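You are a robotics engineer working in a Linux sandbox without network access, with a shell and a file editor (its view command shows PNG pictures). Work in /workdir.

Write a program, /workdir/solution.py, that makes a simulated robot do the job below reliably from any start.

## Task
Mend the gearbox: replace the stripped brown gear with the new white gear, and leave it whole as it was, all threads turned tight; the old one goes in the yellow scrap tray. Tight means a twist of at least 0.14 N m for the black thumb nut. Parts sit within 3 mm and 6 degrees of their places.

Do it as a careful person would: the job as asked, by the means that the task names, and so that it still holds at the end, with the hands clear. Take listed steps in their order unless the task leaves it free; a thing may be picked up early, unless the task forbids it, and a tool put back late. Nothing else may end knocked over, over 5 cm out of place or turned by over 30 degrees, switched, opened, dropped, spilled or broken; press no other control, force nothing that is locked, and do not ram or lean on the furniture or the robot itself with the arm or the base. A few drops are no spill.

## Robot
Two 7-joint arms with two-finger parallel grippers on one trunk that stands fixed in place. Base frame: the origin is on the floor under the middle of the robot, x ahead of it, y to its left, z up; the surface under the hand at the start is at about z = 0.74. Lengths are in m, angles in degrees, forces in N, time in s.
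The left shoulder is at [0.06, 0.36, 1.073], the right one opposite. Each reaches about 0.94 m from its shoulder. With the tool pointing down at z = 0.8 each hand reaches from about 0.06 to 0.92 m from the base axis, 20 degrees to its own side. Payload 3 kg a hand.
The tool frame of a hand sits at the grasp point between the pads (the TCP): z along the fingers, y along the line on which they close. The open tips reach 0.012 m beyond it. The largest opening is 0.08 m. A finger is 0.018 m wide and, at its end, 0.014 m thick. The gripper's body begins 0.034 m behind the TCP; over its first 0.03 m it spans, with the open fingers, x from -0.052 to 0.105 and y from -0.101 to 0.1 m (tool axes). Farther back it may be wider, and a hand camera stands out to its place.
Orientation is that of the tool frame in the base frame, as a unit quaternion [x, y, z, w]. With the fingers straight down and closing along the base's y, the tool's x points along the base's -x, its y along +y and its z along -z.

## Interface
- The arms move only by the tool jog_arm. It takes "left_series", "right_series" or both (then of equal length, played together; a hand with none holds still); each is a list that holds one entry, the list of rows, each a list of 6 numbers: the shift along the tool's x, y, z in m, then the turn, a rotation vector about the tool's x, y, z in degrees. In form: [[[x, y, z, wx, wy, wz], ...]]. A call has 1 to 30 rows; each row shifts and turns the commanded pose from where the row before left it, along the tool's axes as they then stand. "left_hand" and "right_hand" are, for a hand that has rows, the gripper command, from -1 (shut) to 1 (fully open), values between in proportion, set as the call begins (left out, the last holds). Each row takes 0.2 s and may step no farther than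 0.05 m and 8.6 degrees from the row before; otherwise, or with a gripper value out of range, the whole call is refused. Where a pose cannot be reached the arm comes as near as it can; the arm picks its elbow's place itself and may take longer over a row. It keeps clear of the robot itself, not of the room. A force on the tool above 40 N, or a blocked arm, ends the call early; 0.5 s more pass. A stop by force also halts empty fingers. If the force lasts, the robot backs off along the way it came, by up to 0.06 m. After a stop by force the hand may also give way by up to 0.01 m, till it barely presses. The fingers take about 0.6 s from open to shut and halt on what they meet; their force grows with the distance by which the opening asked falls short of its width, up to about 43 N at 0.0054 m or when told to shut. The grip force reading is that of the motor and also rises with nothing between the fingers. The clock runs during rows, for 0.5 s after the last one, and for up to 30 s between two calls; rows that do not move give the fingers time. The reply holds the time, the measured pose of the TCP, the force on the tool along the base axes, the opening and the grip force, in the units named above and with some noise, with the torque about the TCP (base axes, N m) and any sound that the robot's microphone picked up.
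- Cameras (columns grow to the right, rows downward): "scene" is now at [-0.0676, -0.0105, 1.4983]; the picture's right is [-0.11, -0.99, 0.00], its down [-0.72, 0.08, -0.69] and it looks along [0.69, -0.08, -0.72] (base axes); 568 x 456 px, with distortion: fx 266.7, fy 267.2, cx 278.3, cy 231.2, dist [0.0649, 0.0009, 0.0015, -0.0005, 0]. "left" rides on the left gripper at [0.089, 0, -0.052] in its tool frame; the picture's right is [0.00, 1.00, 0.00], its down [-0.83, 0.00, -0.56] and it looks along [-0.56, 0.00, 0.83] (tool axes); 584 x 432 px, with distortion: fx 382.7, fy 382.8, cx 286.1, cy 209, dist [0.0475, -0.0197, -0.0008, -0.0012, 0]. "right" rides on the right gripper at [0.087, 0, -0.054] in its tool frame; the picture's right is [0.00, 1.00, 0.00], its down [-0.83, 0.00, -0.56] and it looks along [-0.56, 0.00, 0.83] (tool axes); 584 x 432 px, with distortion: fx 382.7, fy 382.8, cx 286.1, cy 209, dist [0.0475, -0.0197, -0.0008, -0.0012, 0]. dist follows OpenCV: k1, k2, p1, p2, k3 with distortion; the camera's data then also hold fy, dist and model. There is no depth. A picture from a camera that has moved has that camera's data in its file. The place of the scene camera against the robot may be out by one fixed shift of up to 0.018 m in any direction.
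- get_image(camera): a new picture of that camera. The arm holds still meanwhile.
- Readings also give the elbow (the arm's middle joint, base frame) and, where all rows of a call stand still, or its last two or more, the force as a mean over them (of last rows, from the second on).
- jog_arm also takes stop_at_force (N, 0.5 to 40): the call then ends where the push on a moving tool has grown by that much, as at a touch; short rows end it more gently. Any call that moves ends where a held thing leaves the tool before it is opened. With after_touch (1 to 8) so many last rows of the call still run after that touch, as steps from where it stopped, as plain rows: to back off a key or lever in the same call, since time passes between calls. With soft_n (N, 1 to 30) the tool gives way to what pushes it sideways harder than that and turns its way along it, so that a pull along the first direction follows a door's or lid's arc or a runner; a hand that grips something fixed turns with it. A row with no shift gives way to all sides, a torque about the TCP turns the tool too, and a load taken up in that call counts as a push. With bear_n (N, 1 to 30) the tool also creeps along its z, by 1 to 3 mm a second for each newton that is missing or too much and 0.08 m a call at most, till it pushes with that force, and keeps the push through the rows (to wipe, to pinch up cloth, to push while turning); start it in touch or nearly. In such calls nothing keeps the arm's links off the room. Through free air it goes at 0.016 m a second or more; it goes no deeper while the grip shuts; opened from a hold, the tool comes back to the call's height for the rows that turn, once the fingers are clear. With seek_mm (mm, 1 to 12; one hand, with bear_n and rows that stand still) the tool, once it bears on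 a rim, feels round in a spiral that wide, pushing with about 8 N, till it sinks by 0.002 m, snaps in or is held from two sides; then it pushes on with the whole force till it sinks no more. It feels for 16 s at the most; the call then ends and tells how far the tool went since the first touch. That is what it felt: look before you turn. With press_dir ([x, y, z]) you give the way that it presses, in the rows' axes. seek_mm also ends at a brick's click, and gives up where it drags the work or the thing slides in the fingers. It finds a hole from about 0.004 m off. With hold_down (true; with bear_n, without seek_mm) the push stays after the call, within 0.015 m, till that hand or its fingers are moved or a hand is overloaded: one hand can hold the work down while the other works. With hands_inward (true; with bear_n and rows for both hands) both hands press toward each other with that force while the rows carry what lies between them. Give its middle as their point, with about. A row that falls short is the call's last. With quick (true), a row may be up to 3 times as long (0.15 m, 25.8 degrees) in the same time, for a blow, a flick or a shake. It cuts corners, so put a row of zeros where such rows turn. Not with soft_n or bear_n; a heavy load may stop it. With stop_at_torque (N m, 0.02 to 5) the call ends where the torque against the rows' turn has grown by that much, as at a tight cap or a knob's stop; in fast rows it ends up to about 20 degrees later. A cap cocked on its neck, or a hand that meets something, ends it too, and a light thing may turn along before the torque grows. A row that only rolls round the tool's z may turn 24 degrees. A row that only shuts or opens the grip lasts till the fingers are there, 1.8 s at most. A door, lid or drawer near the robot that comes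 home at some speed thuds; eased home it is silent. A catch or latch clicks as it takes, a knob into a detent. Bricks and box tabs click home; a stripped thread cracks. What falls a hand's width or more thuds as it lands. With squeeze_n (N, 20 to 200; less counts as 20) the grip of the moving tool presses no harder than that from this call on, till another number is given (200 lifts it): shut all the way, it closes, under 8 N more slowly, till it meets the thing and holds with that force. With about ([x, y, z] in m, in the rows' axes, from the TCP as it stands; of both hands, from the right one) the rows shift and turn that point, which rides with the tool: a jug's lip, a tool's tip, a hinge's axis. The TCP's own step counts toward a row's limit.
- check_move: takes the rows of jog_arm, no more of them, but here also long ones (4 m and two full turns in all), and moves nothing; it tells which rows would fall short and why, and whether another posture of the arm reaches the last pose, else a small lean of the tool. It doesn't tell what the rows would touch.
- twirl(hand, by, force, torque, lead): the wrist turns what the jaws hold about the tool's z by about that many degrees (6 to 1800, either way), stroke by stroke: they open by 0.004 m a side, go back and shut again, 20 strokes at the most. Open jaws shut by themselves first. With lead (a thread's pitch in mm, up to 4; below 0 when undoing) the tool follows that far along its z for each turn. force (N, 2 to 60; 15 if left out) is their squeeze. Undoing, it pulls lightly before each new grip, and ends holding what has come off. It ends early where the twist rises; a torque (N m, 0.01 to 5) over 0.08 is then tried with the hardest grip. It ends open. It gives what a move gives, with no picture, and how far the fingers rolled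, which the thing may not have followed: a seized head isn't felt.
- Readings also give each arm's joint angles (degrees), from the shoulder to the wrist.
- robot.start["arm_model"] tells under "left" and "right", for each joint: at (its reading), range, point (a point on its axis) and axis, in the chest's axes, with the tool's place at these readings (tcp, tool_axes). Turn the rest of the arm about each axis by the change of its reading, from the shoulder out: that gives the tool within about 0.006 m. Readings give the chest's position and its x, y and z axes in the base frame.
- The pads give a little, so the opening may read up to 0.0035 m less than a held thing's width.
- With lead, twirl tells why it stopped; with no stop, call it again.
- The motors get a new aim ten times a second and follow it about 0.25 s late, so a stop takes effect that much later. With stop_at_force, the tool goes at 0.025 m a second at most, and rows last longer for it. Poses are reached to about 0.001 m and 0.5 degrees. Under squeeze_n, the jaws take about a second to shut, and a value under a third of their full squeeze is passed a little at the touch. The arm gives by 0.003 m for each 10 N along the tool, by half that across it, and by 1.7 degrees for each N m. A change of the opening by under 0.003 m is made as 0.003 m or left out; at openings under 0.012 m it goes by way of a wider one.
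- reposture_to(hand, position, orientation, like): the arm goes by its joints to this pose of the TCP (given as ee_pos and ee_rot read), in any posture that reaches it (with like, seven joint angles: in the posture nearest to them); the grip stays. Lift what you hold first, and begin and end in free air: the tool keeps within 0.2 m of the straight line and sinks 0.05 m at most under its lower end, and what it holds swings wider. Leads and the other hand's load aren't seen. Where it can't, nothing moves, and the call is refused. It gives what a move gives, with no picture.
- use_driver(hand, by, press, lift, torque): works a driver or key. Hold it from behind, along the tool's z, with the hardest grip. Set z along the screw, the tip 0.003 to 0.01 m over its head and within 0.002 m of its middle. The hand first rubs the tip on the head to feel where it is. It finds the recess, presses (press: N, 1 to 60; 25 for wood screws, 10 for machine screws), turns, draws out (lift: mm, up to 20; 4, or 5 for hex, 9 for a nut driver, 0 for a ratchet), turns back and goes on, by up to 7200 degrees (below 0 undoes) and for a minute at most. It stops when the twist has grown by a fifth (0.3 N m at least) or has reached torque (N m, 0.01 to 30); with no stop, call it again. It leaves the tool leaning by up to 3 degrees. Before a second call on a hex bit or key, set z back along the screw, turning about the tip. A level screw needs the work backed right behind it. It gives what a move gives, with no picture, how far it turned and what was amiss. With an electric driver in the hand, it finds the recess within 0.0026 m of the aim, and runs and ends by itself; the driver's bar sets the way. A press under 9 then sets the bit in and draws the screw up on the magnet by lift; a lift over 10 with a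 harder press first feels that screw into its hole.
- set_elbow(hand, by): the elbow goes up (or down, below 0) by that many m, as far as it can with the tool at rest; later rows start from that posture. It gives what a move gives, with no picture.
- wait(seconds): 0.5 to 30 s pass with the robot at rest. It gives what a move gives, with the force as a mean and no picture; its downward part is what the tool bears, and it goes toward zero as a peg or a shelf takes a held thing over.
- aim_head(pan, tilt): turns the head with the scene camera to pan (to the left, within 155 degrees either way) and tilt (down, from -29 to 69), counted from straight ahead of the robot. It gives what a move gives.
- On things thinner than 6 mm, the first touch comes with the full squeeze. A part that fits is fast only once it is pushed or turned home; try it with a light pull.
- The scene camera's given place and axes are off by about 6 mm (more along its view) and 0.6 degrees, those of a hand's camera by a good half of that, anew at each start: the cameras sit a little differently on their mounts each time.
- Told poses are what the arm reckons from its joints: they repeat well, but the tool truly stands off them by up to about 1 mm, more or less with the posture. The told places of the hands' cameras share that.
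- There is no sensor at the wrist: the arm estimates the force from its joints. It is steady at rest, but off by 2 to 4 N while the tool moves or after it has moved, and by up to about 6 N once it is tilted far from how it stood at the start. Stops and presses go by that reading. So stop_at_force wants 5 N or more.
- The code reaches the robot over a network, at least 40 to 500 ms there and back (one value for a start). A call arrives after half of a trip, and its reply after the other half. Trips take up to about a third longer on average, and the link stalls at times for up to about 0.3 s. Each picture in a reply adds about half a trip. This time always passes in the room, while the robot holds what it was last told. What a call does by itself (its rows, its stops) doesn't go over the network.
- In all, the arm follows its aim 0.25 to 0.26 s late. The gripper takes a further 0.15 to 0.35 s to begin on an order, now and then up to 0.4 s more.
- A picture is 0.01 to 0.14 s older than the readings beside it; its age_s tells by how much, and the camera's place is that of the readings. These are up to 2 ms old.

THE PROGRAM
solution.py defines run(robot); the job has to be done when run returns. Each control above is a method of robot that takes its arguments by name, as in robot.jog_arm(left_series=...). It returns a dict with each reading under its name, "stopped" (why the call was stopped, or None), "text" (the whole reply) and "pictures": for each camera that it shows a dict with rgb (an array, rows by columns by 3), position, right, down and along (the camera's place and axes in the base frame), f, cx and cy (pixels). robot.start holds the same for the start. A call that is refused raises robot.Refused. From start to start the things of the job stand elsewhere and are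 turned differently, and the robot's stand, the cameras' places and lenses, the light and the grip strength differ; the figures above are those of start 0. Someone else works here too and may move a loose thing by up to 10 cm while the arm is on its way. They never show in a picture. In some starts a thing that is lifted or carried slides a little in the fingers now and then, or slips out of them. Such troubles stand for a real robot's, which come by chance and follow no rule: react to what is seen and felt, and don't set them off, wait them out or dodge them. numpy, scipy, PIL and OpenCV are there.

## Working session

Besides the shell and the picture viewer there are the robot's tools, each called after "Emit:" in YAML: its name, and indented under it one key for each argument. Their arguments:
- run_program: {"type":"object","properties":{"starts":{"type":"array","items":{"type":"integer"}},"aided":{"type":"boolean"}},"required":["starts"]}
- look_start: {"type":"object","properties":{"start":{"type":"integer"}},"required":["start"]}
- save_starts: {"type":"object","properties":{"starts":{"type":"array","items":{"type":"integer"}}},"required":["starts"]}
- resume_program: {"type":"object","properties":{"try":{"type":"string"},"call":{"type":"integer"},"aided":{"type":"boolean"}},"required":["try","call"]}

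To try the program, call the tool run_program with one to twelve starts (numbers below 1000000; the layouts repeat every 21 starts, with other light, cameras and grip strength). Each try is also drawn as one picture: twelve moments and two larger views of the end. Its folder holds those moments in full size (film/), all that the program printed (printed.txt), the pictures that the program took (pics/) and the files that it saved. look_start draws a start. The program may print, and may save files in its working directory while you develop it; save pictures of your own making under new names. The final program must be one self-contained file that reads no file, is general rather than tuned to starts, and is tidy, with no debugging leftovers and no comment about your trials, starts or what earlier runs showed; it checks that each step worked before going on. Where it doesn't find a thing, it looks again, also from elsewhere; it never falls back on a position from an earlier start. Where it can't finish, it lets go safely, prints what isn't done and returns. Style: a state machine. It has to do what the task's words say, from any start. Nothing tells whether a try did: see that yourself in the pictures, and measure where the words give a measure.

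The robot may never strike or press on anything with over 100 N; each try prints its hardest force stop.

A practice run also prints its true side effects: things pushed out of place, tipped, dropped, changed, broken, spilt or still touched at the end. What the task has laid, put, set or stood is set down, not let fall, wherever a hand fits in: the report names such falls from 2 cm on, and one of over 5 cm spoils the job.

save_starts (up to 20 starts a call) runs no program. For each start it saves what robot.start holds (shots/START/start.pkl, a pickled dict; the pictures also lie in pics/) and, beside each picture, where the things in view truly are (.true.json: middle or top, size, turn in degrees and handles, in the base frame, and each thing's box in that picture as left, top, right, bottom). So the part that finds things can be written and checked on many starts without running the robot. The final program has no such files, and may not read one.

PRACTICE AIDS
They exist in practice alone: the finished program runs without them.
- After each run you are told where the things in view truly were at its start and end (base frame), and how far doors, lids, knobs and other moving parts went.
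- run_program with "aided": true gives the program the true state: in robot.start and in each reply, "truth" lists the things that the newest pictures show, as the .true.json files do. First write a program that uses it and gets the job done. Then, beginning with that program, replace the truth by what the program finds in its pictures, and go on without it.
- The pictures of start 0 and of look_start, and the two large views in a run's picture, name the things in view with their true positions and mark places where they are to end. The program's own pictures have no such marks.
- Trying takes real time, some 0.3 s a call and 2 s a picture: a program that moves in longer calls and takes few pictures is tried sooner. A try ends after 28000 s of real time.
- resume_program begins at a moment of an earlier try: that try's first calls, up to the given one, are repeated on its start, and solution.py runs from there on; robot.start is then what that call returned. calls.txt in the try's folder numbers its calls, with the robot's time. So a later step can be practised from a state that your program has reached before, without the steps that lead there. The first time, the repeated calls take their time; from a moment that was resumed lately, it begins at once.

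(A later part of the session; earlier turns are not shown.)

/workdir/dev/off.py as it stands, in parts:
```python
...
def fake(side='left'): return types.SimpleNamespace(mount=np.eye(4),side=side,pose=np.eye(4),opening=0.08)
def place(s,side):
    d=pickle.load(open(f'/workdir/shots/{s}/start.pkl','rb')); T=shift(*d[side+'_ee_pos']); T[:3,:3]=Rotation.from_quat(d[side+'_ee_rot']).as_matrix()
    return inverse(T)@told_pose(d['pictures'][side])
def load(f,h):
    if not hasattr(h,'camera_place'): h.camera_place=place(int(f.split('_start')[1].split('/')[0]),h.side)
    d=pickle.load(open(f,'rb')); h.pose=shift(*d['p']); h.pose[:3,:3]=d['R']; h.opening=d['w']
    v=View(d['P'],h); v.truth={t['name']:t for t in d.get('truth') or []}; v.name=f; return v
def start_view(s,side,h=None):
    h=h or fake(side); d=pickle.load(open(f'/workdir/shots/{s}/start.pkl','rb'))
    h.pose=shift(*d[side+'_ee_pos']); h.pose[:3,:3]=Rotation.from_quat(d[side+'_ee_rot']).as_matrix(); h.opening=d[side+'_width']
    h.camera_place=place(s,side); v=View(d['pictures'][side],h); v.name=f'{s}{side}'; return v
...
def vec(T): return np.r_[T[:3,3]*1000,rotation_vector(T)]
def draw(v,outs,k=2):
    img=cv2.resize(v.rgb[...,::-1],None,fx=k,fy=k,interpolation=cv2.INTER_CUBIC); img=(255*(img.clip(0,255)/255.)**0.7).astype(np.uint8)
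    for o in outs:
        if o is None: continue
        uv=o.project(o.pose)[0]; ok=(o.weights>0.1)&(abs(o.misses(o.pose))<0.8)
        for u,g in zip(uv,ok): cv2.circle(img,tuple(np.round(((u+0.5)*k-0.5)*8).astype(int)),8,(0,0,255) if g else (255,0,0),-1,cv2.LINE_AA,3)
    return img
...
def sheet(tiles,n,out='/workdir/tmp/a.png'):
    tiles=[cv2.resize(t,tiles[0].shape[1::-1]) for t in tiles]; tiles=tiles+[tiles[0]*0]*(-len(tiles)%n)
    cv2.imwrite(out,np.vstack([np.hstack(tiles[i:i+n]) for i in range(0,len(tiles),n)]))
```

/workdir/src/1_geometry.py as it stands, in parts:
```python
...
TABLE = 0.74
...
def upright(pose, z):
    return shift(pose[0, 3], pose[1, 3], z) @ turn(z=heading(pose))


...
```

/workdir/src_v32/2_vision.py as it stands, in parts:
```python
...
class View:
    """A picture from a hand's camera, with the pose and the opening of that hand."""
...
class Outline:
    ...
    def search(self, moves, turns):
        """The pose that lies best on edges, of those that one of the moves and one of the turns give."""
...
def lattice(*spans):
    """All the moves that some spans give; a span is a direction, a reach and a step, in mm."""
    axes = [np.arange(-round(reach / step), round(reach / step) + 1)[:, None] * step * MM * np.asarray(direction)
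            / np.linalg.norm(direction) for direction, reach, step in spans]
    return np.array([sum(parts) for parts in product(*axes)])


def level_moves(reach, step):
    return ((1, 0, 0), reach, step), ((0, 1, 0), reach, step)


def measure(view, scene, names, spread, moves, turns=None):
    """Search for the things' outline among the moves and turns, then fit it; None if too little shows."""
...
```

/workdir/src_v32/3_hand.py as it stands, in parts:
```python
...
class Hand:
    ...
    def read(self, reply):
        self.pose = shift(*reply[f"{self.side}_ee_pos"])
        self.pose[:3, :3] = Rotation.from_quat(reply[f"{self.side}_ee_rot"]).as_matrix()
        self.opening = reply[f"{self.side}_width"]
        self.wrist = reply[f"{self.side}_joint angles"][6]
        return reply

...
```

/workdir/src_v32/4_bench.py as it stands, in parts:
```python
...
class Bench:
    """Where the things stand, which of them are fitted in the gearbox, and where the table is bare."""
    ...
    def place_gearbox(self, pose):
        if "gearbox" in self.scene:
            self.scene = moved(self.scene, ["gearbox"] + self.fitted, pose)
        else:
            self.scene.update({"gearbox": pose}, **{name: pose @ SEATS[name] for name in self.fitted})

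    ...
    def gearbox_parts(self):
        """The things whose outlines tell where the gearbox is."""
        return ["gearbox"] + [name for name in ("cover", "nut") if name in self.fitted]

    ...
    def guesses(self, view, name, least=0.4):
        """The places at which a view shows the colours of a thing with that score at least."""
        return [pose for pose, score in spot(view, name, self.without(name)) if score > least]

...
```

Emit:
run_program:
  starts: [5010,5011,5012,5013,5014,5015,5016,5017,5018,5019,5020,5021]
  aided: false

```text
start 5010: the program ran to its end; ended at 632 s after 146 calls; force stops 0; side effects: none; picture: runs/032_start5010/film.png
truly, at the start (base frame, m): new white gear middle [0.798, 0.16, 0.751], turned -97.0 degrees; large green gear middle [0.785, 0.021, 0.766], turned -90.0 degrees; clear gearbox cover middle [0.785, 0.028, 0.788], turned -90.0 degrees; black thumb nut middle [0.785, -0.022, 0.79], turned -90.0 degrees; stripped brown gear middle [0.785, 0.052, 0.765], turned -90.0 degrees; scrap top [0.733, -0.127, 0.744], turned -60.0 degrees; yellow scrap tray middle [0.733, -0.127, 0.751], turned -60.0 degrees
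truly, at the end (base frame, m): new white gear middle [0.785, 0.052, 0.765], turned -41.0 degrees; large green gear middle [0.785, 0.021, 0.766], turned -90.0 degrees; clear gearbox cover middle [0.785, 0.028, 0.788], turned -90.0 degrees; black thumb nut middle [0.785, -0.022, 0.79], turned 125.0 degrees; stripped brown gear middle [0.733, -0.128, 0.755], turned -94.0 degrees; scrap top [0.733, -0.127, 0.744], turned -59.0 degrees
truly, parts that move: belt speed dial turns from -120 (shut) to 120 (open) degrees: 0 at the start, 0 to 0 on the way, 0 at the end; right carton flap turns from 180 (shut) to 0 (open) degrees: 38 at the start, 38 to 38 on the way, 38 at the end; belt toggle switch turns from 0 (shut) to 25 (open) degrees: 0 at the start, 0 to 0 on the way, 0 at the end; parts scale tare button slides from 0 (shut) to 2 (open) mm: -0 at the start, -0 to -0 on the way, -0 at the end
The gearbox is mended.

start 5011: the program ran to its end; ended at 560 s after 142 calls; force stops 0; side effects: none; picture: runs/032_start5011/film.png
truly, at the start (base frame, m): new white gear middle [0.551, 0.067, 0.751], turned 32.0 degrees; large green gear middle [0.685, 0.021, 0.766], turned -90.0 degrees; clear gearbox cover middle [0.685, 0.028, 0.788], turned -90.0 degrees; black thumb nut middle [0.685, -0.022, 0.79], turned -90.0 degrees; stripped brown gear middle [0.685, 0.052, 0.765], turned -90.0 degrees; scrap top [0.661, -0.192, 0.744], turned -74.0 degrees; yellow scrap tray middle [0.661, -0.192, 0.751], turned -74.0 degrees; parts scale tare button middle [0.824, -0.325, 0.759], slid to -0.0 (shut 0.0, open 0.002); cross screwdriver middle [0.795, -0.11, 0.755], turned -82.0 degrees; parts scale middle [0.91, -0.27, 0.749], turned -90.0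 degrees; front carton flap middle [0.828, 0.387, 0.825], turned to 25.0 degrees (shut 180.0, open 0.0); white block middle [0.788, 0.194, 0.752], turned -22.0 degrees
truly, at the end (base frame, m): new white gear middle [0.685, 0.052, 0.765], turned 33.0 degrees; large green gear middle [0.685, 0.021, 0.766], turned -90.0 degrees; clear gearbox cover middle [0.685, 0.028, 0.788], turned -90.0 degrees; black thumb nut middle [0.685, -0.022, 0.79], turned 104.0 degrees; stripped brown gear middle [0.66, -0.192, 0.755], turned -115.0 degrees; scrap top [0.661, -0.192, 0.744], turned -74.0 degrees
truly, parts that move: parts scale tare button slides from 0 (shut) to 2 (open) mm: -0 at the start, -0 to -0 on the way, -0 at the end; front carton flap turns from 180 (shut) to 0 (open) degrees: 25 at the start, 25 to 25 on the way, 25 at the end; belt speed dial turns from -120 (shut) to 120 (open) degrees: 0 at the start, 0 to 0 on the way, 0 at the end; belt toggle switch turns from 0 (shut) to 25 (open) degrees: 0 at the start, 0 to 0 on the way, 0 at the end; right carton flap turns from 180 (shut) to 0 (open) degrees: 38 at the start, 38 to 38 on the way, 38 at the end
While trying to take the green gear out: the green gear has slipped out of the fingers.
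The gearbox is mended.

start 5012: the program ran to its end; ended at 568 s after 141 calls; force stops 0; side effects: none; picture: runs/032_start5012/film.png
truly, at the start (base frame, m): new white gear middle [0.629, 0.176, 0.751], turned -16.0 degrees; large green gear middle [0.735, -0.029, 0.766], turned -90.0 degrees; clear gearbox cover middle [0.735, -0.022, 0.788], turned -90.0 degrees; black thumb nut middle [0.735, -0.072, 0.79], turned -90.0 degrees; stripped brown gear middle [0.735, 0.002, 0.765], turned -90.0 degrees; scrap top [0.622, -0.039, 0.744], turned 71.0 degrees; yellow scrap tray middle [0.622, -0.039, 0.751], turned 71.0 degrees; green block middle [0.843, 0.196, 0.752], turned -39.0 degrees; front carton flap middle [0.878, 0.337, 0.825], turned to 25.0 degrees (shut 180.0, open 0.0); white block middle [0.838, 0.144, 0.752], turned -22.0 degrees; cross screwdriver middle [0.845, -0.16, 0.755], turned -82.0 degrees; orange block middle [0.843, 0.092, 0.752], turned -5.0 degrees; red block middle [0.885, 0.2, 0.752], turned -90.0 degrees; yellow block middle [0.89, 0.148, 0.752], turned -73.0 degrees
truly, at the end (base frame, m): new white gear middle [0.735, 0.002, 0.765], turned -17.0 degrees; large green gear middle [0.735, -0.029, 0.766], turned -45.0 degrees; clear gearbox cover middle [0.735, -0.021, 0.788], turned -90.0 degrees; black thumb nut middle [0.735, -0.072, 0.79], turned 128.0 degrees; stripped brown gear middle [0.62, -0.041, 0.755], turned -93.0 degrees; scrap top [0.622, -0.039, 0.744], turned 71.0 degrees
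truly, parts that move: front carton flap turns from 180 (shut) to 0 (open) degrees: 25 at the start, 25 to 25 on the way, 25 at the end; belt speed dial turns from -120 (shut) to 120 (open) degrees: 0 at the start, 0 to 0 on the way, 0 at the end; belt toggle switch turns from 0 (shut) to 25 (open) degrees: 0 at the start, 0 to 0 on the way, 0 at the end; parts scale tare button slides from 0 (shut) to 2 (open) mm: -0 at the start, -0 to -0 on the way, -0 at the end
The gearbox is mended.

start 5013: the program ran to its end; ended at 598 s after 137 calls; force stops 0; side effects: none; picture: runs/032_start5013/film.png
truly, at the start (base frame, m): new white gear middle [0.785, 0.364, 0.751], turned 5.0 degrees; large green gear middle [0.785, 0.121, 0.766], turned -90.0 degrees; clear gearbox cover middle [0.785, 0.128, 0.788], turned -90.0 degrees; black thumb nut middle [0.785, 0.078, 0.79], turned -90.0 degrees; stripped brown gear middle [0.785, 0.152, 0.765], turned -90.0 degrees; scrap top [0.664, 0.176, 0.744], turned -21.0 degrees; yellow scrap tray middle [0.664, 0.176, 0.751], turned -21.0 degrees; parts scale tare button middle [0.924, -0.225, 0.759], slid to -0.0 (shut 0.0, open 0.002); cross screwdriver middle [0.895, -0.01, 0.755], turned -82.0 degrees
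truly, at the end (base frame, m): new white gear middle [0.785, 0.152, 0.765], turned 41.0 degrees; large green gear middle [0.785, 0.121, 0.766], turned -105.0 degrees; clear gearbox cover middle [0.785, 0.128, 0.788], turned -90.0 degrees; black thumb nut middle [0.785, 0.078, 0.79], turned -58.0 degrees; stripped brown gear middle [0.663, 0.177, 0.755], turned -5.0 degrees; scrap top [0.664, 0.176, 0.744], turned -21.0 degrees
truly, parts that move: parts scale tare button slides from 0 (shut) to 2 (open) mm: -0 at the start, -0 to -0 on the way, -0 at the end; belt speed dial turns from -120 (shut) to 120 (open) degrees: 0 at the start, 0 to 0 on the way, 0 at the end; belt toggle switch turns from 0 (shut) to 25 (open) degrees: 0 at the start, 0 to 0 on the way, 0 at the end; right carton flap turns from 180 (shut) to 0 (open) degrees: 38 at the start, 38 to 38 on the way, 38 at the end
While trying to take the green gear out: the green gear has slipped out of the fingers.
The gearbox is mended.

start 5014: the program ran to its end; ended at 648 s after 143 calls; force stops 0; side effects: none; picture: runs/032_start5014/film.png
truly, at the start (base frame, m): new white gear middle [0.747, 0.124, 0.751], turned 160.0 degrees; large green gear middle [0.785, 0.021, 0.766], turned -90.0 degrees; clear gearbox cover middle [0.785, 0.028, 0.788], turned -90.0 degrees; black thumb nut middle [0.785, -0.022, 0.79], turned -90.0 degrees; stripped brown gear middle [0.785, 0.052, 0.765], turned -90.0 degrees; scrap top [0.769, -0.217, 0.744], turned -121.0 degrees; yellow scrap tray middle [0.769, -0.217, 0.751], turned -121.0 degrees
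truly, at the end (base frame, m): new white gear middle [0.785, 0.052, 0.765], turned 89.0 degrees; large green gear middle [0.785, 0.021, 0.766], turned -90.0 degrees; clear gearbox cover middle [0.785, 0.028, 0.788], turned -90.0 degrees; black thumb nut middle [0.785, -0.022, 0.79], turned 81.0 degrees; stripped brown gear middle [0.768, -0.216, 0.755], turned -121.0 degrees; scrap top [0.77, -0.217, 0.744], turned -121.0 degrees
truly, parts that move: belt speed dial turns from -120 (shut) to 120 (open) degrees: 0 at the start, 0 to 0 on the way, 0 at the end; belt toggle switch turns from 0 (shut) to 25 (open) degrees: 0 at the start, 0 to 0 on the way, 0 at the end; parts scale tare button slides from 0 (shut) to 2 (open) mm: -0 at the start, -0 to -0 on the way, -0 at the end
The gearbox is mended.

start 5015: the program ran to its end; ended at 601 s after 138 calls; force stops 0; side effects: none; picture: runs/032_start5015/film.png
truly, at the start (base frame, m): new white gear middle [0.656, 0.252, 0.751], turned 50.0 degrees; large green gear middle [0.735, 0.121, 0.766], turned -90.0 degrees; clear gearbox cover middle [0.735, 0.128, 0.788], turned -90.0 degrees; black thumb nut middle [0.735, 0.078, 0.79], turned -90.0 degrees; stripped brown gear middle [0.735, 0.152, 0.765], turned -90.0 degrees; scrap top [0.65, -0.045, 0.744], turned -113.0 degrees; yellow scrap tray middle [0.65, -0.045, 0.751], turned -113.0 degrees; parts scale tare button middle [0.874, -0.225, 0.759], slid to -0.0 (shut 0.0, open 0.002); cross screwdriver middle [0.845, -0.01, 0.755], turned -82.0 degrees
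truly, at the end (base frame, m): new white gear middle [0.735, 0.152, 0.765], turned 99.0 degrees; large green gear middle [0.735, 0.121, 0.766], turned -105.0 degrees; clear gearbox cover middle [0.735, 0.128, 0.788], turned -90.0 degrees; black thumb nut middle [0.735, 0.078, 0.79], turned -78.0 degrees; stripped brown gear middle [0.649, -0.046, 0.755], turned -39.0 degrees; scrap top [0.65, -0.045, 0.744], turned -113.0 degrees
truly, parts that move: parts scale tare button slides from 0 (shut) to 2 (open) mm: -0 at the start, -0 to -0 on the way, -0 at the end; belt speed dial turns from -120 (shut) to 120 (open) degrees: 0 at the start, 0 to 0 on the way, 0 at the end; belt toggle switch turns from 0 (shut) to 25 (open) degrees: 0 at the start, 0 to 0 on the way, 0 at the end; right carton flap turns from 180 (shut) to 0 (open) degrees: 38 at the start, 38 to 38 on the way, 38 at the end; front carton flap turns from 180 (shut) to 0 (open) degrees: 25 at the start, 25 to 25 on the way, 25 at the end
The gearbox is mended.

start 5016: the program ran to its end; ended at 603 s after 150 calls; force stops 0; side effects: none; picture: runs/032_start5016/film.png
truly, at the start (base frame, m): new white gear middle [0.709, 0.138, 0.751], turned 21.0 degrees; large green gear middle [0.735, -0.079, 0.766], turned -90.0 degrees; clear gearbox cover middle [0.735, -0.072, 0.788], turned -90.0 degrees; black thumb nut middle [0.735, -0.122, 0.79], turned -90.0 degrees; stripped brown gear middle [0.735, -0.048, 0.765], turned -90.0 degrees; scrap top [0.659, -0.241, 0.744], turned -66.0 degrees; yellow scrap tray middle [0.659, -0.241, 0.751], turned -66.0 degrees; front carton flap middle [0.878, 0.287, 0.825], turned to 25.0 degrees (shut 180.0, open 0.0);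 green block middle [0.843, 0.146, 0.752], turned -39.0 degrees; white block middle [0.838, 0.094, 0.752], turned -22.0 degrees; cross screwdriver middle [0.845, -0.21, 0.755], turned -82.0 degrees; red block middle [0.885, 0.15, 0.752], turned -90.0 degrees; parts scale tare button middle [0.874, -0.425, 0.759], slid to -0.0 (shut 0.0, open 0.002); orange block middle [0.843, 0.042, 0.752], turned -5.0 degrees; right carton flap middle [0.952, 0.206, 0.827], turned to 38.0 degrees (shut 180.0, open 0.0); yellow block middle [0.89, 0.098, 0.752], turned -73.0 degrees
truly, at the end (base frame, m): new white gear middle [0.735, -0.048, 0.765], turned -49.0 degrees; large green gear middle [0.735, -0.079, 0.766], turned -30.0 degrees; clear gearbox cover middle [0.735, -0.071, 0.788], turned -90.0 degrees; black thumb nut middle [0.735, -0.122, 0.79], turned 121.0 degrees; stripped brown gear middle [0.658, -0.242, 0.755], turned -123.0 degrees; scrap top [0.659, -0.241, 0.744], turned -66.0 degrees; yellow scrap tray middle [0.659, -0.241, 0.751], turned -66.0 degrees
truly, parts that move: front carton flap turns from 180 (shut) to 0 (open) degrees: 25 at the start, 25 to 25 on the way, 25 at the end; parts scale tare button slides from 0 (shut) to 2 (open) mm: -0 at the start, -0 to -0 on the way, -0 at the end; right carton flap turns from 180 (shut) to 0 (open) degrees: 38 at the start, 38 to 38 on the way, 38 at the end; belt speed dial turns from -120 (shut) to 120 (open) degrees: 0 at the start, 0 to 0 on the way, 0 at the end; belt toggle switch turns from 0 (shut) to 25 (open) degrees: 0 at the start, 0 to 0 on the way, 0 at the end
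While trying to fit the white gear: the fingers have not closed on the white gear.
The gearbox is mended.

start 5017: the program ran to its end; ended at 609 s after 145 calls; force stops 0; side effects: none; picture: runs/032_start5017/film.png
truly, at the start (base frame, m): new white gear middle [0.685, -0.129, 0.751], turned 173.0 degrees; large green gear middle [0.735, 0.021, 0.766], turned -90.0 degrees; clear gearbox cover middle [0.735, 0.028, 0.788], turned -90.0 degrees; black thumb nut middle [0.735, -0.022, 0.79], turned -90.0 degrees; stripped brown gear middle [0.735, 0.052, 0.765], turned -90.0 degrees; scrap top [0.71, 0.189, 0.744], turned -79.0 degrees; yellow scrap tray middle [0.71, 0.189, 0.751], turned -79.0 degrees; white block middle [0.838, 0.194, 0.752], turned -22.0 degrees; green block middle [0.843, 0.246, 0.752], turned -39.0 degrees; orange block middle [0.843, 0.142, 0.752], turned -5.0 degrees; front carton flap middle [0.878, 0.387, 0.825], turned to 25.0 degrees (shut 180.0, open 0.0)
truly, at the end (base frame, m): new white gear middle [0.735, 0.052, 0.765], turned 123.0 degrees; large green gear middle [0.735, 0.021, 0.766], turned -105.0 degrees; clear gearbox cover middle [0.735, 0.028, 0.788], turned -90.0 degrees; black thumb nut middle [0.735, -0.022, 0.79], turned -59.0 degrees; stripped brown gear middle [0.708, 0.188, 0.755], turned -6.0 degrees; scrap top [0.71, 0.189, 0.744], turned -79.0 degrees
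truly, parts that move: front carton flap turns from 180 (shut) to 0 (open) degrees: 25 at the start, 25 to 25 on the way, 25 at the end; belt speed dial turns from -120 (shut) to 120 (open) degrees: 0 at the start, 0 to 0 on the way, 0 at the end; belt toggle switch turns from 0 (shut) to 25 (open) degrees: 0 at the start, 0 to 0 on the way, 0 at the end
The gearbox is mended.

start 5018: the program ran to its end; ended at 621 s after 155 calls; force stops 0; side effects: none; picture: runs/032_start5018/film.png
truly, at the start (base frame, m): new white gear middle [0.76, 0.24, 0.751], turned 66.0 degrees; large green gear middle [0.735, 0.021, 0.766], turned -90.0 degrees; clear gearbox cover middle [0.735, 0.028, 0.788], turned -90.0 degrees; black thumb nut middle [0.735, -0.022, 0.79], turned -90.0 degrees; stripped brown gear middle [0.735, 0.052, 0.765], turned -90.0 degrees; scrap top [0.675, -0.168, 0.744], turned -126.0 degrees; yellow scrap tray middle [0.675, -0.168, 0.751], turned -126.0 degrees; cross screwdriver middle [0.845, -0.11, 0.755], turned -82.0 degrees; parts scale tare button middle [0.874, -0.325, 0.759], slid to -0.0 (shut 0.0, open 0.002); parts scale middle [0.96, -0.27, 0.749], turned -90.0 degrees; front carton flap middle [0.878, 0.387, 0.825], turned to 25.0 degrees (shut 180.0, open 0.0)
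truly, at the end (base frame, m): new white gear middle [0.735, 0.052, 0.765], turned 115.0 degrees; large green gear middle [0.735, 0.021, 0.766], turned -90.0 degrees; clear gearbox cover middle [0.735, 0.029, 0.788], turned -90.0 degrees; black thumb nut middle [0.735, -0.022, 0.79], turned 74.0 degrees; stripped brown gear middle [0.675, -0.166, 0.755], turned -110.0 degrees; scrap top [0.675, -0.168, 0.744], turned -126.0 degrees
truly, parts that move: parts scale tare button slides from 0 (shut) to 2 (open) mm: -0 at the start, -0 to -0 on the way, -0 at the end; front carton flap turns from 180 (shut) to 0 (open) degrees: 25 at the start, 25 to 25 on the way, 25 at the end; belt speed dial turns from -120 (shut) to 120 (open) degrees: 0 at the start, 0 to 0 on the way, 0 at the end; belt toggle switch turns from 0 (shut) to 25 (open) degrees: 0 at the start, 0 to 0 on the way, 0 at the end; right carton flap turns from 180 (shut) to 0 (open) degrees: 38 at the start, 38 to 38 on the way, 38 at the end
While trying to start the thumb nut on its stud: the fingers have not closed on the nut.
The gearbox is mended.

start 5019: the program ran to its end; ended at 577 s after 141 calls; force stops 0; side effects: none; picture: runs/032_start5019/film.png
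truly, at the start (base frame, m): new white gear middle [0.629, 0.123, 0.751], turned -67.0 degrees; large green gear middle [0.735, 0.021, 0.766], turned -90.0 degrees; clear gearbox cover middle [0.735, 0.028, 0.788], turned -90.0 degrees; black thumb nut middle [0.735, -0.022, 0.79], turned -90.0 degrees; stripped brown gear middle [0.735, 0.052, 0.765], turned -90.0 degrees; scrap top [0.666, -0.131, 0.744], turned -66.0 degrees; yellow scrap tray middle [0.666, -0.131, 0.751], turned -66.0 degrees; cross screwdriver middle [0.845, -0.11, 0.755], turned -82.0 degrees; parts scale tare button middle [0.874, -0.325, 0.759], slid to -0.0 (shut 0.0, open 0.002); front carton flap middle [0.878, 0.387, 0.825], turned to 25.0 degrees (shut 180.0, open 0.0); green block middle [0.843, 0.246, 0.752], turned -39.0 degrees; white block middle [0.838, 0.194, 0.752], turned -22.0 degrees; parts scale middle [0.96, -0.27, 0.749], turned -90.0 degrees; orange block middle [0.843, 0.142, 0.752], turned -5.0 degrees; red block middle [0.885, 0.25, 0.752], turned -90.0 degrees
truly, at the end (base frame, m): new white gear middle [0.735, 0.052, 0.765], turned -16.0 degrees; large green gear middle [0.735, 0.021, 0.766], turned -105.0 degrees; clear gearbox cover middle [0.735, 0.029, 0.788], turned -90.0 degrees; black thumb nut middle [0.735, -0.022, 0.79], turned 128.0 degrees; stripped brown gear middle [0.667, -0.131, 0.755], turned -34.0 degrees; scrap top [0.667, -0.131, 0.744], turned -66.0 degrees
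truly, parts that move: parts scale tare button slides from 0 (shut) to 2 (open) mm: -0 at the start, -0 to -0 on the way, -0 at the end; front carton flap turns from 180 (shut) to 0 (open) degrees: 25 at the start, 25 to 25 on the way, 25 at the end; belt speed dial turns from -120 (shut) to 120 (open) degrees: 0 at the start, 0 to 0 on the way, 0 at the end; belt toggle switch turns from 0 (shut) to 25 (open) degrees: 0 at the start, 0 to 0 on the way, 0 at the end; right carton flap turns from 180 (shut) to 0 (open) degrees: 38 at the start, 38 to 38 on the way, 38 at the end
The gearbox is mended.

start 5020: the program ran to its end; ended at 596 s after 144 calls; force stops 0; side effects: none; picture: runs/032_start5020/film.png
truly, at the start (base frame, m): new white gear middle [0.674, 0.087, 0.751], turned 99.0 degrees; large green gear middle [0.785, 0.071, 0.766], turned -90.0 degrees; clear gearbox cover middle [0.785, 0.078, 0.788], turned -90.0 degrees; black thumb nut middle [0.785, 0.028, 0.79], turned -90.0 degrees; stripped brown gear middle [0.785, 0.102, 0.765], turned -90.0 degrees; scrap top [0.753, -0.12, 0.744], turned -60.0 degrees; yellow scrap tray middle [0.753, -0.12, 0.751], turned -60.0 degrees
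truly, at the end (base frame, m): new white gear middle [0.785, 0.102, 0.765], turned 155.0 degrees; large green gear middle [0.785, 0.071, 0.766], turned -105.0 degrees; clear gearbox cover middle [0.785, 0.078, 0.788], turned -90.0 degrees; black thumb nut middle [0.785, 0.028, 0.79], turned -112.0 degrees; stripped brown gear middle [0.754, -0.121, 0.755], turned -77.0 degrees; scrap top [0.753, -0.12, 0.744], turned -60.0 degrees
truly, parts that move: belt speed dial turns from -120 (shut) to 120 (open) degrees: 0 at the start, 0 to 0 on the way, 0 at the end; belt toggle switch turns from 0 (shut) to 25 (open) degrees: 0 at the start, 0 to 0 on the way, 0 at the end; front carton flap turns from 180 (shut) to 0 (open) degrees: 25 at the start, 25 to 25 on the way, 25 at the end; parts scale tare button slides from 0 (shut) to 2 (open) mm: -0 at the start, -0 to -0 on the way, -0 at the end
The gearbox is mended.

start 5021: the program ran to its end; ended at 656 s after 173 calls; force stops 0; side effects: none; picture: runs/032_start5021/film.png
truly, at the start (base frame, m): new white gear middle [0.711, 0.146, 0.751], turned -177.0 degrees; large green gear middle [0.735, -0.029, 0.766], turned -90.0 degrees; clear gearbox cover middle [0.735, -0.022, 0.788], turned -90.0 degrees; black thumb nut middle [0.735, -0.072, 0.79], turned -90.0 degrees; stripped brown gear middle [0.735, 0.002, 0.765], turned -90.0 degrees; scrap top [0.664, -0.164, 0.744], turned -90.0 degrees; yellow scrap tray middle [0.664, -0.164, 0.751], turned -90.0 degrees; green block middle [0.843, 0.196, 0.752], turned -39.0 degrees; white block middle [0.838, 0.144, 0.752], turned -22.0 degrees; front carton flap middle [0.878, 0.337, 0.825], turned to 25.0 degrees (shut 180.0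, open 0.0)
truly, at the end (base frame, m): new white gear middle [0.735, 0.002, 0.765], turned -123.0 degrees; large green gear middle [0.735, -0.029, 0.766], turned -105.0 degrees; clear gearbox cover middle [0.735, -0.022, 0.788], turned -90.0 degrees; black thumb nut middle [0.735, -0.072, 0.79], turned -179.0 degrees; stripped brown gear middle [0.663, -0.162, 0.755], turned -106.0 degrees; scrap top [0.664, -0.164, 0.744], turned -90.0 degrees
truly, parts that move: front carton flap turns from 180 (shut) to 0 (open) degrees: 25 at the start, 25 to 25 on the way, 25 at the end; belt speed dial turns from -120 (shut) to 120 (open) degrees: 0 at the start, 0 to 0 on the way, 0 at the end; belt toggle switch turns from 0 (shut) to 25 (open) degrees: 0 at the start, 0 to 0 on the way, 0 at the end; parts scale tare button slides from 0 (shut) to 2 (open) mm: -0 at the start, -0 to -0 on the way, -0 at the end; right carton flap turns from 180 (shut) to 0 (open) degrees: 38 at the start, 38 to 38 on the way, 38 at the end
While trying to find the gearbox, the white gear and the tray: the left camera does not show the gearbox clearly.
While trying to lay the thumb nut aside: the nut has slipped out of the fingers.
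The gearbox is mended.
```

```bash
cd /workdir && ls runs/032_start5021 runs/032_start5021/pics | head -40; head -12 runs/032_start5021/calls.txt | cut -c1-220; for d in runs/032_*; do echo "$d $(grep twirl $d/calls.txt | tail -1 | cut -c1-220)"; done
```

```text
runs/032_start5021:
calls.txt
film
film.png
pics
printed.txt
solution.py

runs/032_start5021/pics:
000_left.json
000_left.png
000_right.json
000_right.png
000_scene.json
000_scene.png
004_left.json
004_left.png
006_left.json
006_left.png
009_left.json
009_left.png
011_left.json
011_left.png
014_left.json
014_left.png
018_right.json
018_right.png
020_right.json
020_right.png
023_right.json
023_right.png
027_left.json
027_left.png
031_right.json
031_right.png
033_right.json
033_right.png
038_right.json
038_right.png
044_right.json
1 2.7 s jog_arm
2 5.1 s jog_arm
3 5.1 s get_image
4 8.6 s jog_arm
5 8.7 s get_image
6 12.3 s jog_arm
7 12.3 s get_image
8 15.8 s jog_arm
9 15.8 s get_image
10 20.0 s jog_arm
11 20.0 s get_image
12 24.5 s jog_arm
runs/032_start5010 140 621.8 s twirl
runs/032_start5011 135 549.5 s twirl
runs/032_start5012 135 561.4 s twirl
runs/032_start5013 131 589.6 s twirl
runs/032_start5014 137 637.4 s twirl
runs/032_start5015 132 590.8 s twirl
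runs/032_start5016 144 597.2 s twirl
runs/032_start5017 139 600.6 s twirl
runs/032_start5018 148 608.8 s twirl
runs/032_start5019 135 569.7 s twirl
runs/032_start5020 137 581.4 s twirl
runs/032_start5021 167 649.1 s twirl
```

```bash
cd /workdir && python - <<'EOF'
import cv2,numpy as np,glob
def tile(f,label):
    im=cv2.imread(f); im=cv2.resize(im,(467,346)); cv2.putText(im,label,(5,20),0,0.6,(0,0,255),2); return im
T=[tile(f'runs/032_start5021/pics/{n}_left.png','5021 '+n) for n in ('004','006','009','011','014')]
for s in (5011,5013):
    fs=sorted(glob.glob(f'runs/032_start{s}/pics/*.png')); print(s,[f.split('/')[-1][:-4] for f in fs])
T+= [T[0]*0]
cv2.imwrite('tmp/a.png',np.vstack([np.hstack(T[:3]),np.hstack(T[3:])]))
EOF
```

```text
5011 ['000_left', '000_right', '000_scene', '004_right', '006_right', '009_right', '013_left', '015_left', '018_left', '020_left', '024_right', '026_right', '033_right', '038_right', '044_right', '049_right', '051_right', '057_right', '061_right', '063_right', '070_right', '075_right', '077_right', '079_right', '085_right', '089_right', '091_right', '097_right', '099_right', '103_right', '107_left', '112_left', '114_left', '119_left', '121_left', '126_left', '129_left', '133_left', '135_left', '140_left', '143_left', '148_left', '153_left', '155_left', '160_left', '163_right', '164_right']
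5013 ['000_left', '000_right', '000_scene', '004_right', '006_right', '009_right', '013_left', '016_left', '018_left', '021_left', '023_left', '026_left', '031_left', '037_left', '043_left', '048_left', '050_left', '055_left', '060_left', '062_left', '070_left', '072_left', '074_left', '080_left', '084_left', '087_left', '092_left', '094_left', '099_left', '101_left', '107_left', '109_left', '113_left', '115_left', '121_left', '123_left', '127_left', '130_left', '136_left', '138_left', '143_left', '148_left', '150_left', '155_left', '157_left', '158_left']
```

View /workdir/tmp/a.png

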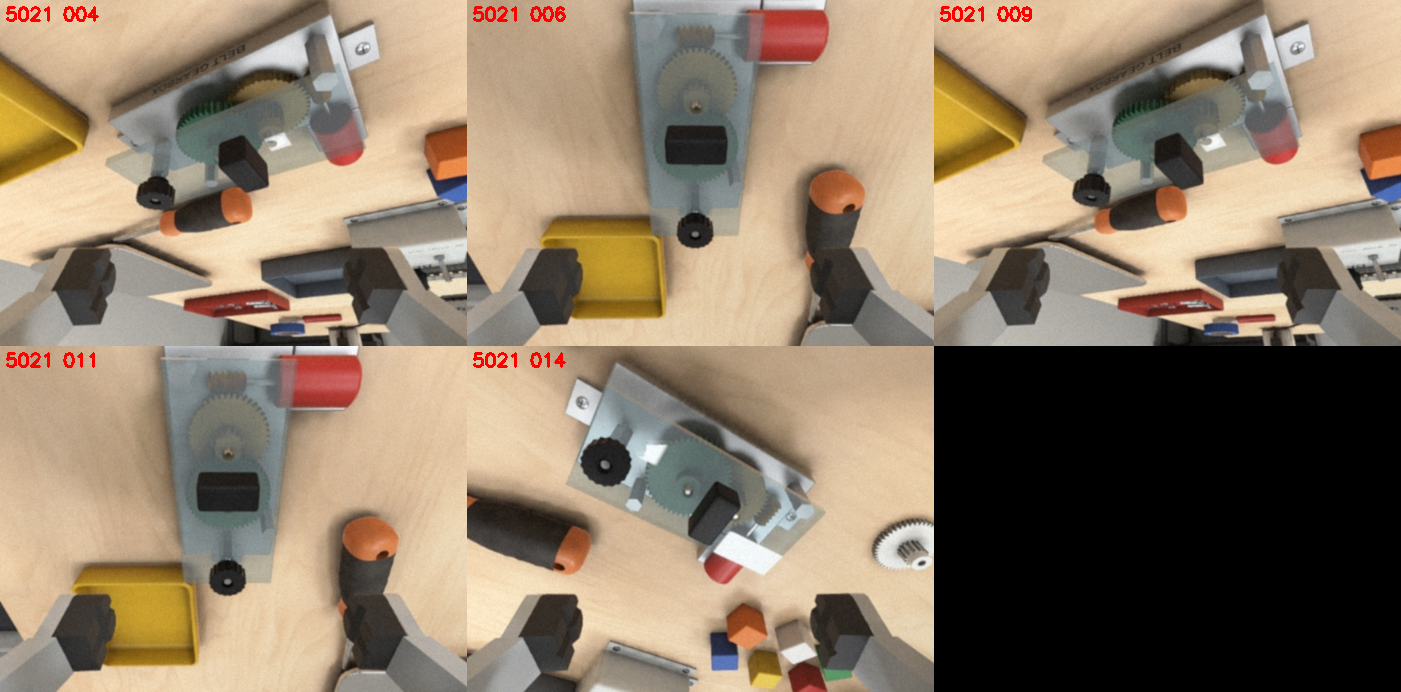

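Emit:
save_starts:
  starts: [5021]

```text
shots/5021: start.pkl, pics/000_scene.true.json, pics/000_right.true.json, pics/000_left.true.json
```

```bash
cd /workdir && cat runs/032_start5021/pics/006_left.json | head -c 900; echo; grep -h "measure gearbox" runs/0{20,22,31}_*/log.txt | awk '$2~/^#([0-9]|1[0-9]|2[0-2])$/' | head -3; python - <<'EOF'
import re,glob,numpy as np
Q=[]
for f in sorted(glob.glob('/workdir/runs/0[12][2-9]_*/log.txt')+glob.glob('/workdir/runs/020_*/log.txt')+glob.glob('/workdir/runs/031_*/log.txt')):
    L=open(f).read().split('\n'); q=[]
    if 'survey' not in L[0]: continue
    for i,l in enumerate(L):
        if 'STATE undo' in l: break
        if 'LOOK' in l and len(q)<6:
            m=re.search(r'measure gearbox (\d+) q=(\S+)',L[i+1]); q.append(float(m[2]) if m else 0)
    if len(q)==6: Q.append(q)
Q=np.array(Q); print(Q.shape); print(np.percentile(Q,[0,5,25,50,100],axis=0))
EOF
```

```text
{"position": [0.7342, 0.0633, 0.9188], "right": [1.0, 0.0086, 0.0024], "down": [0.0058, -0.8275, 0.5614], "along": [0.0068, -0.5614, -0.8275], "f": 382.7, "cx": 286.1, "cy": 209.0, "fy": 382.8, "dist": [0.0475, -0.0197, -0.0008, -0.0012, 0], "model": "radial", "age_s": 0.103}
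   0.0 #0         measure gearbox 445 q=0.74 (738.4 71.6 2.3 h-0.1 t0.3) from (740.0 72.0 0.0 h-1.0 t0.0) 
   5.5 #3         measure gearbox 406 q=0.78 (733.5 64.2 2.6 h-0.5 t0.1) from (738.4 71.6 0.0 h-0.1 t0.0) 
   9.4 #5         measure gearbox 447 q=0.84 (731.8 68.3 4.1 h-0.6 t0.4) from (733.5 64.2 0.0 h-0.5 t0.0) 
(64, 6)
[[0.72   0.67   0.69   0.7    0.64   0.69  ]
 [0.7215 0.7    0.73   0.74   0.69   0.73  ]
 [0.77   0.7575 0.77   0.77   0.71   0.76  ]
 [0.8    0.82   0.8    0.8    0.74   0.8   ]
 [0.87   0.9    0.87   0.85   0.86   0.86  ]]
```

```bash
cd /workdir/dev && cat > t43.py <<'EOF'
exec(open('off.py').read())
def pic(run,n,h):
    P=json.load(open(f'/workdir/runs/{run}/pics/{n}.json')); P['rgb']=cv2.imread(f'/workdir/runs/{run}/pics/{n}.png')[...,::-1]
    return View(P,h)
h=fake('left'); h.camera_place=place(5021,'left')
b=Bench()
for side in ('left','right'):
    v=start_view(5021,side)
    for g in b.guesses(v,'gearbox'):
        t=Bench(); t.place_gearbox(g)
        o=measure(v,t.scene,t.gearbox_parts(),[9,9,6,1,1,5],lattice(*level_moves(14,1.4)),np.arange(-12,12.1,1.5))
        print(side,vec(g),o and (len(o.points),o.quality,vec(o.pose)))
        if o and o.quality>.5 and 'gearbox' not in b.scene: b.place_gearbox(upright(o.pose,TABLE))
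first=b.scene['gearbox']; tiles=[]
for seq in (('004','006'),('009','011','014')):
    b.place_gearbox(first)
    for i,n in enumerate(seq):
        v=pic('032_start5021',n+'_left',h); box=b.scene['gearbox']
        o=measure(v,b.scene,b.gearbox_parts(),[5,5,5,1,1,2],lattice(*level_moves(15,1),(box[:3,3]-v.eye,9,3)),[0] if i else [-1.5,0,1.5])
        print(n,len(o.points),round(o.quality,2),vec(o.pose)); tiles.append(draw(v,[o],1))
        for turns in ([-1.5,0,1.5],np.arange(-3,3.1,1)):
            o2=measure(v,b.scene,b.gearbox_parts(),[5,5,5,1,1,2],lattice(*level_moves(15,1),(box[:3,3]-v.eye,9,3)),turns); print('     ',round(o2.quality,2),vec(o2.pose))
        if not i: b.place_gearbox(upright(o.pose,TABLE))
sheet(tiles[:2],2)
EOF
python t43.py
```

```text
left [730. -24. 740.   0.   0.   1.] (427, np.float64(0.6978922716627635), array([734.91, -29.95, 736.55,  -0.3 ,  -0.29,  -0.23]))
right [734. -38. 740.   0.   0.   0.] (401, np.float64(0.7830423940149626), array([738.55, -32.78, 735.04,  -0.2 ,   0.03,  -0.06]))
004 418 0.73 [735.82 -29.39 736.49  -0.33  -0.13  -0.18]
      0.73 [735.82 -29.39 736.49  -0.33  -0.13  -0.18]
      0.73 [735.82 -29.39 736.49  -0.33  -0.13  -0.18]
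006 388 0.54 [734.99 -29.29 734.57  -0.24   0.33  -0.16]
      0.54 [734.99 -29.29 734.57  -0.24   0.33  -0.16]
      0.54 [734.99 -29.29 734.57  -0.24   0.33  -0.16]
009 418 0.72 [735.66 -29.79 736.09  -0.23  -0.02  -0.17]
      0.72 [735.66 -29.79 736.09  -0.23  -0.02  -0.17]
      0.72 [735.66 -29.79 736.09  -0.23  -0.02  -0.17]
011 386 0.7 [734.43 -28.18 735.26  -0.47   0.26  -0.09]
      0.7 [734.43 -28.18 735.26  -0.47   0.26  -0.09]
      0.7 [734.43 -28.18 735.26  -0.47   0.26  -0.09]
014 406 0.81 [734.73 -29.36 735.93   0.13  -0.14  -0.07]
      0.81 [734.73 -29.36 735.93   0.13  -0.14  -0.07]
      0.81 [734.73 -29.36 735.93   0.13  -0.14  -0.07]
```

```bash
cd /workdir && python - <<'EOF'
import cv2,numpy as np,glob
def tile(f,label):
    im=cv2.imread(f); im=cv2.resize(im,(438,324)); cv2.putText(im,label,(5,20),0,0.6,(0,0,255),2); return im
T=[tile(f'runs/032_start5011/pics/{n}.png','5011 '+n) for n in ('057_right','061_right','063_right','099_right')]
T+=[tile(f'runs/032_start5013/pics/{n}.png','5013 '+n) for n in ('055_left','060_left','062_left','094_left')]
cv2.imwrite('tmp/a.png',np.vstack([np.hstack(T[:4]),np.hstack(T[4:])]))
EOF
grep -h "measure green gear" runs/0{27,28,29,30}_*/log.txt | grep -E "t1[0-9][0-9]\)" | cut -c1-170 | head -12;  grep -h "measure green gear" runs/0{27,28,29,30}_*/log.txt | grep -E "y-?[0-9]+ t0\)" | cut -c1-170 | head -8
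```

```text
 560.9 #93        measure green gear 231 q=0.87 (627.2 32.4 0.6 h-0.3 t0.1) from (630.0 32.0 0.0 h-0.0 t0.0) TRUE(628 32 0 y127 t180)
 636.6 #106       measure green gear 221 q=0.56 (784.6 80.5 0.1 h-1.4 t0.1) from (782.0 74.0 0.0 h-0.0 t0.0) TRUE(784 81 0 y-136 t180)
 972.3 #229       measure green gear 259 q=0.88 (786.0 81.2 0.2 h-5.4 t0.3) from (784.6 80.5 0.1 h-1.4 t0.0) TRUE(787 82 0 y-148 t180)
 991.7 #238       measure green gear 261 q=0.86 (674.5 -72.0 0.4 h-3.6 t0.1) from (674.0 -72.0 0.0 h-0.0 t0.0) TRUE(675 -72 0 y-146 t180)
2198.2 #701       measure green gear 148 q=0.84 (586.6 -37.6 0.2 h3.0 t0.3) from (592.0 -36.0 0.0 h-0.0 t0.0) TRUE(586 -37 0 y-177 t180)
2201.1 #703       measure green gear 260 q=0.75 (586.5 -37.4 0.0 h3.0 t0.2) from (586.6 -37.6 0.2 h3.0 t0.0) TRUE(586 -37 0 y-177 t180)
2266.4 #728       measure green gear 261 q=0.74 (769.4 -209.3 0.3 h-5.2 t0.3) from (770.6 -208.8 1.0 h-5.1 t0.0) TRUE(770 -209 0 y-178 t180)
 338.3 #2         measure green gear 259 q=0.82 (579.4 89.9 0.9 h0.0 t0.1) from (579.7 89.3 1.1 h0.1 t0.0) TRUE(580 90 0 y-90 t0)
 408.1 #28        measure green gear 261 q=0.87 (550.9 99.0 0.4 h51.3 t0.2) from (550.7 99.5 0.7 h50.7 t0.0) TRUE(551 99 0 y-54 t0)
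 541.0 #84        measure green gear 259 q=0.84 (550.9 99.6 0.9 h51.5 t0.1) from (550.9 99.0 0.4 h51.3 t0.0) TRUE(551 99 0 y-54 t0)
 616.3 #97        measure green gear 259 q=0.81 (759.5 -219.0 0.4 h-0.1 t0.1) from (760.1 -219.8 0.5 h-0.2 t0.0) TRUE(759 -219 0 y-90 t0)
```

View /workdir/tmp/a.png

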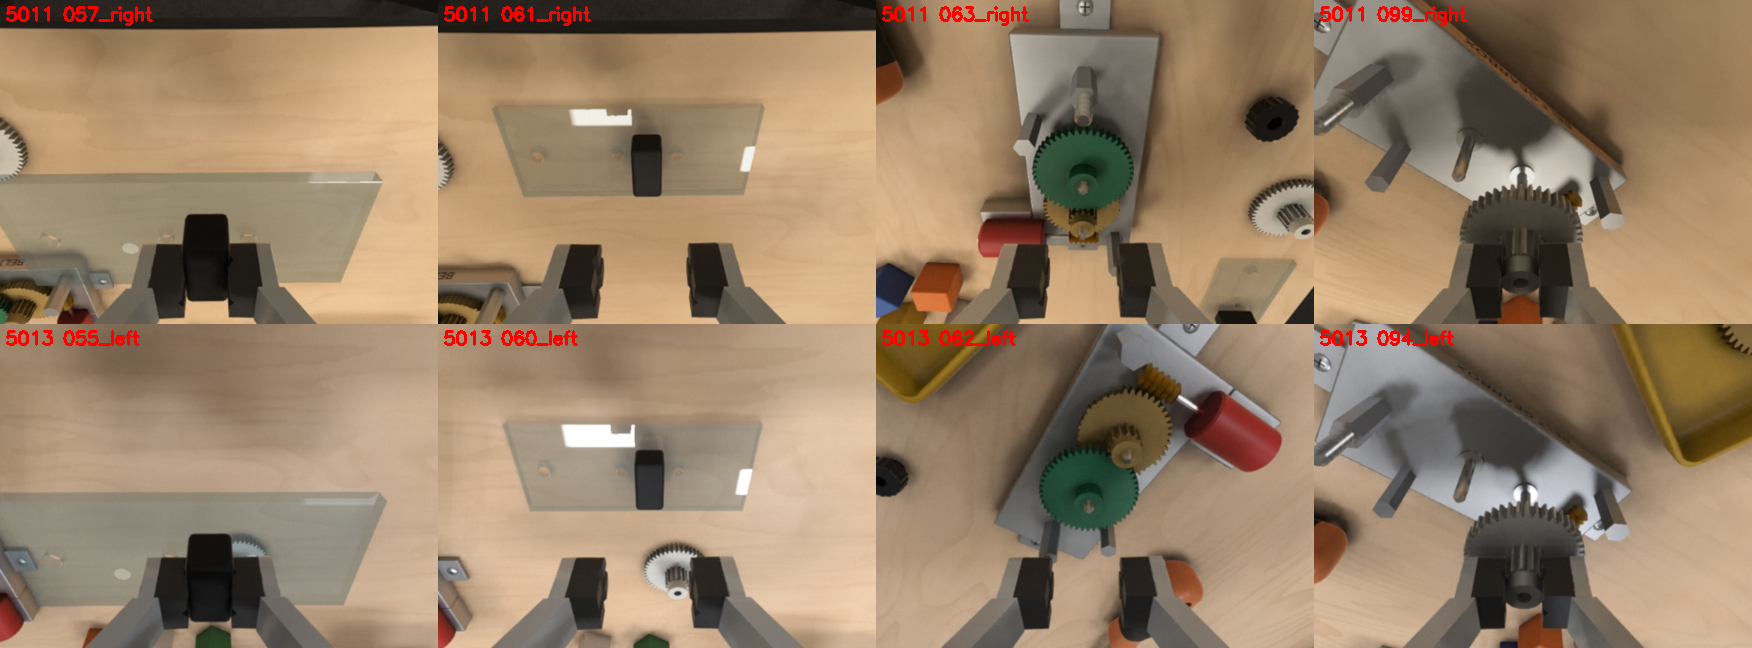

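```bash
cd /workdir && python - <<'EOF'
import cv2,numpy as np,glob
def tile(f,label):
    im=cv2.imread(f); im=cv2.resize(im,(438,324)); cv2.putText(im,label,(5,20),0,0.6,(0,0,255),2); return im
T=[tile(f'runs/032_start5011/pics/{n}.png','5011 '+n) for n in ('070_right','107_left','119_left')]
T+=[tile(f'runs/032_start5013/pics/{n}.png','5013 '+n) for n in ('070_left','101_left','113_left')]
cv2.imwrite('tmp/a.png',np.vstack([np.hstack(T[:3]),np.hstack(T[3:])]))
EOF
cp solution.py tmp/final_v32.py
cat > tmp/probe.py <<'EOF'
def run(robot):
    print('stopped:', robot.start['stopped'])
    for side in ('left','right'):
        for t in robot.get_image(camera=side).get('truth') or []:
            if 'gear' in t['name'] or 'nut' in t['name']: print(side, t['name'], t['centre'], 'tilt', t['tilt'])
EOF
cp tmp/probe.py solution.py
```

```text
(no output)
```

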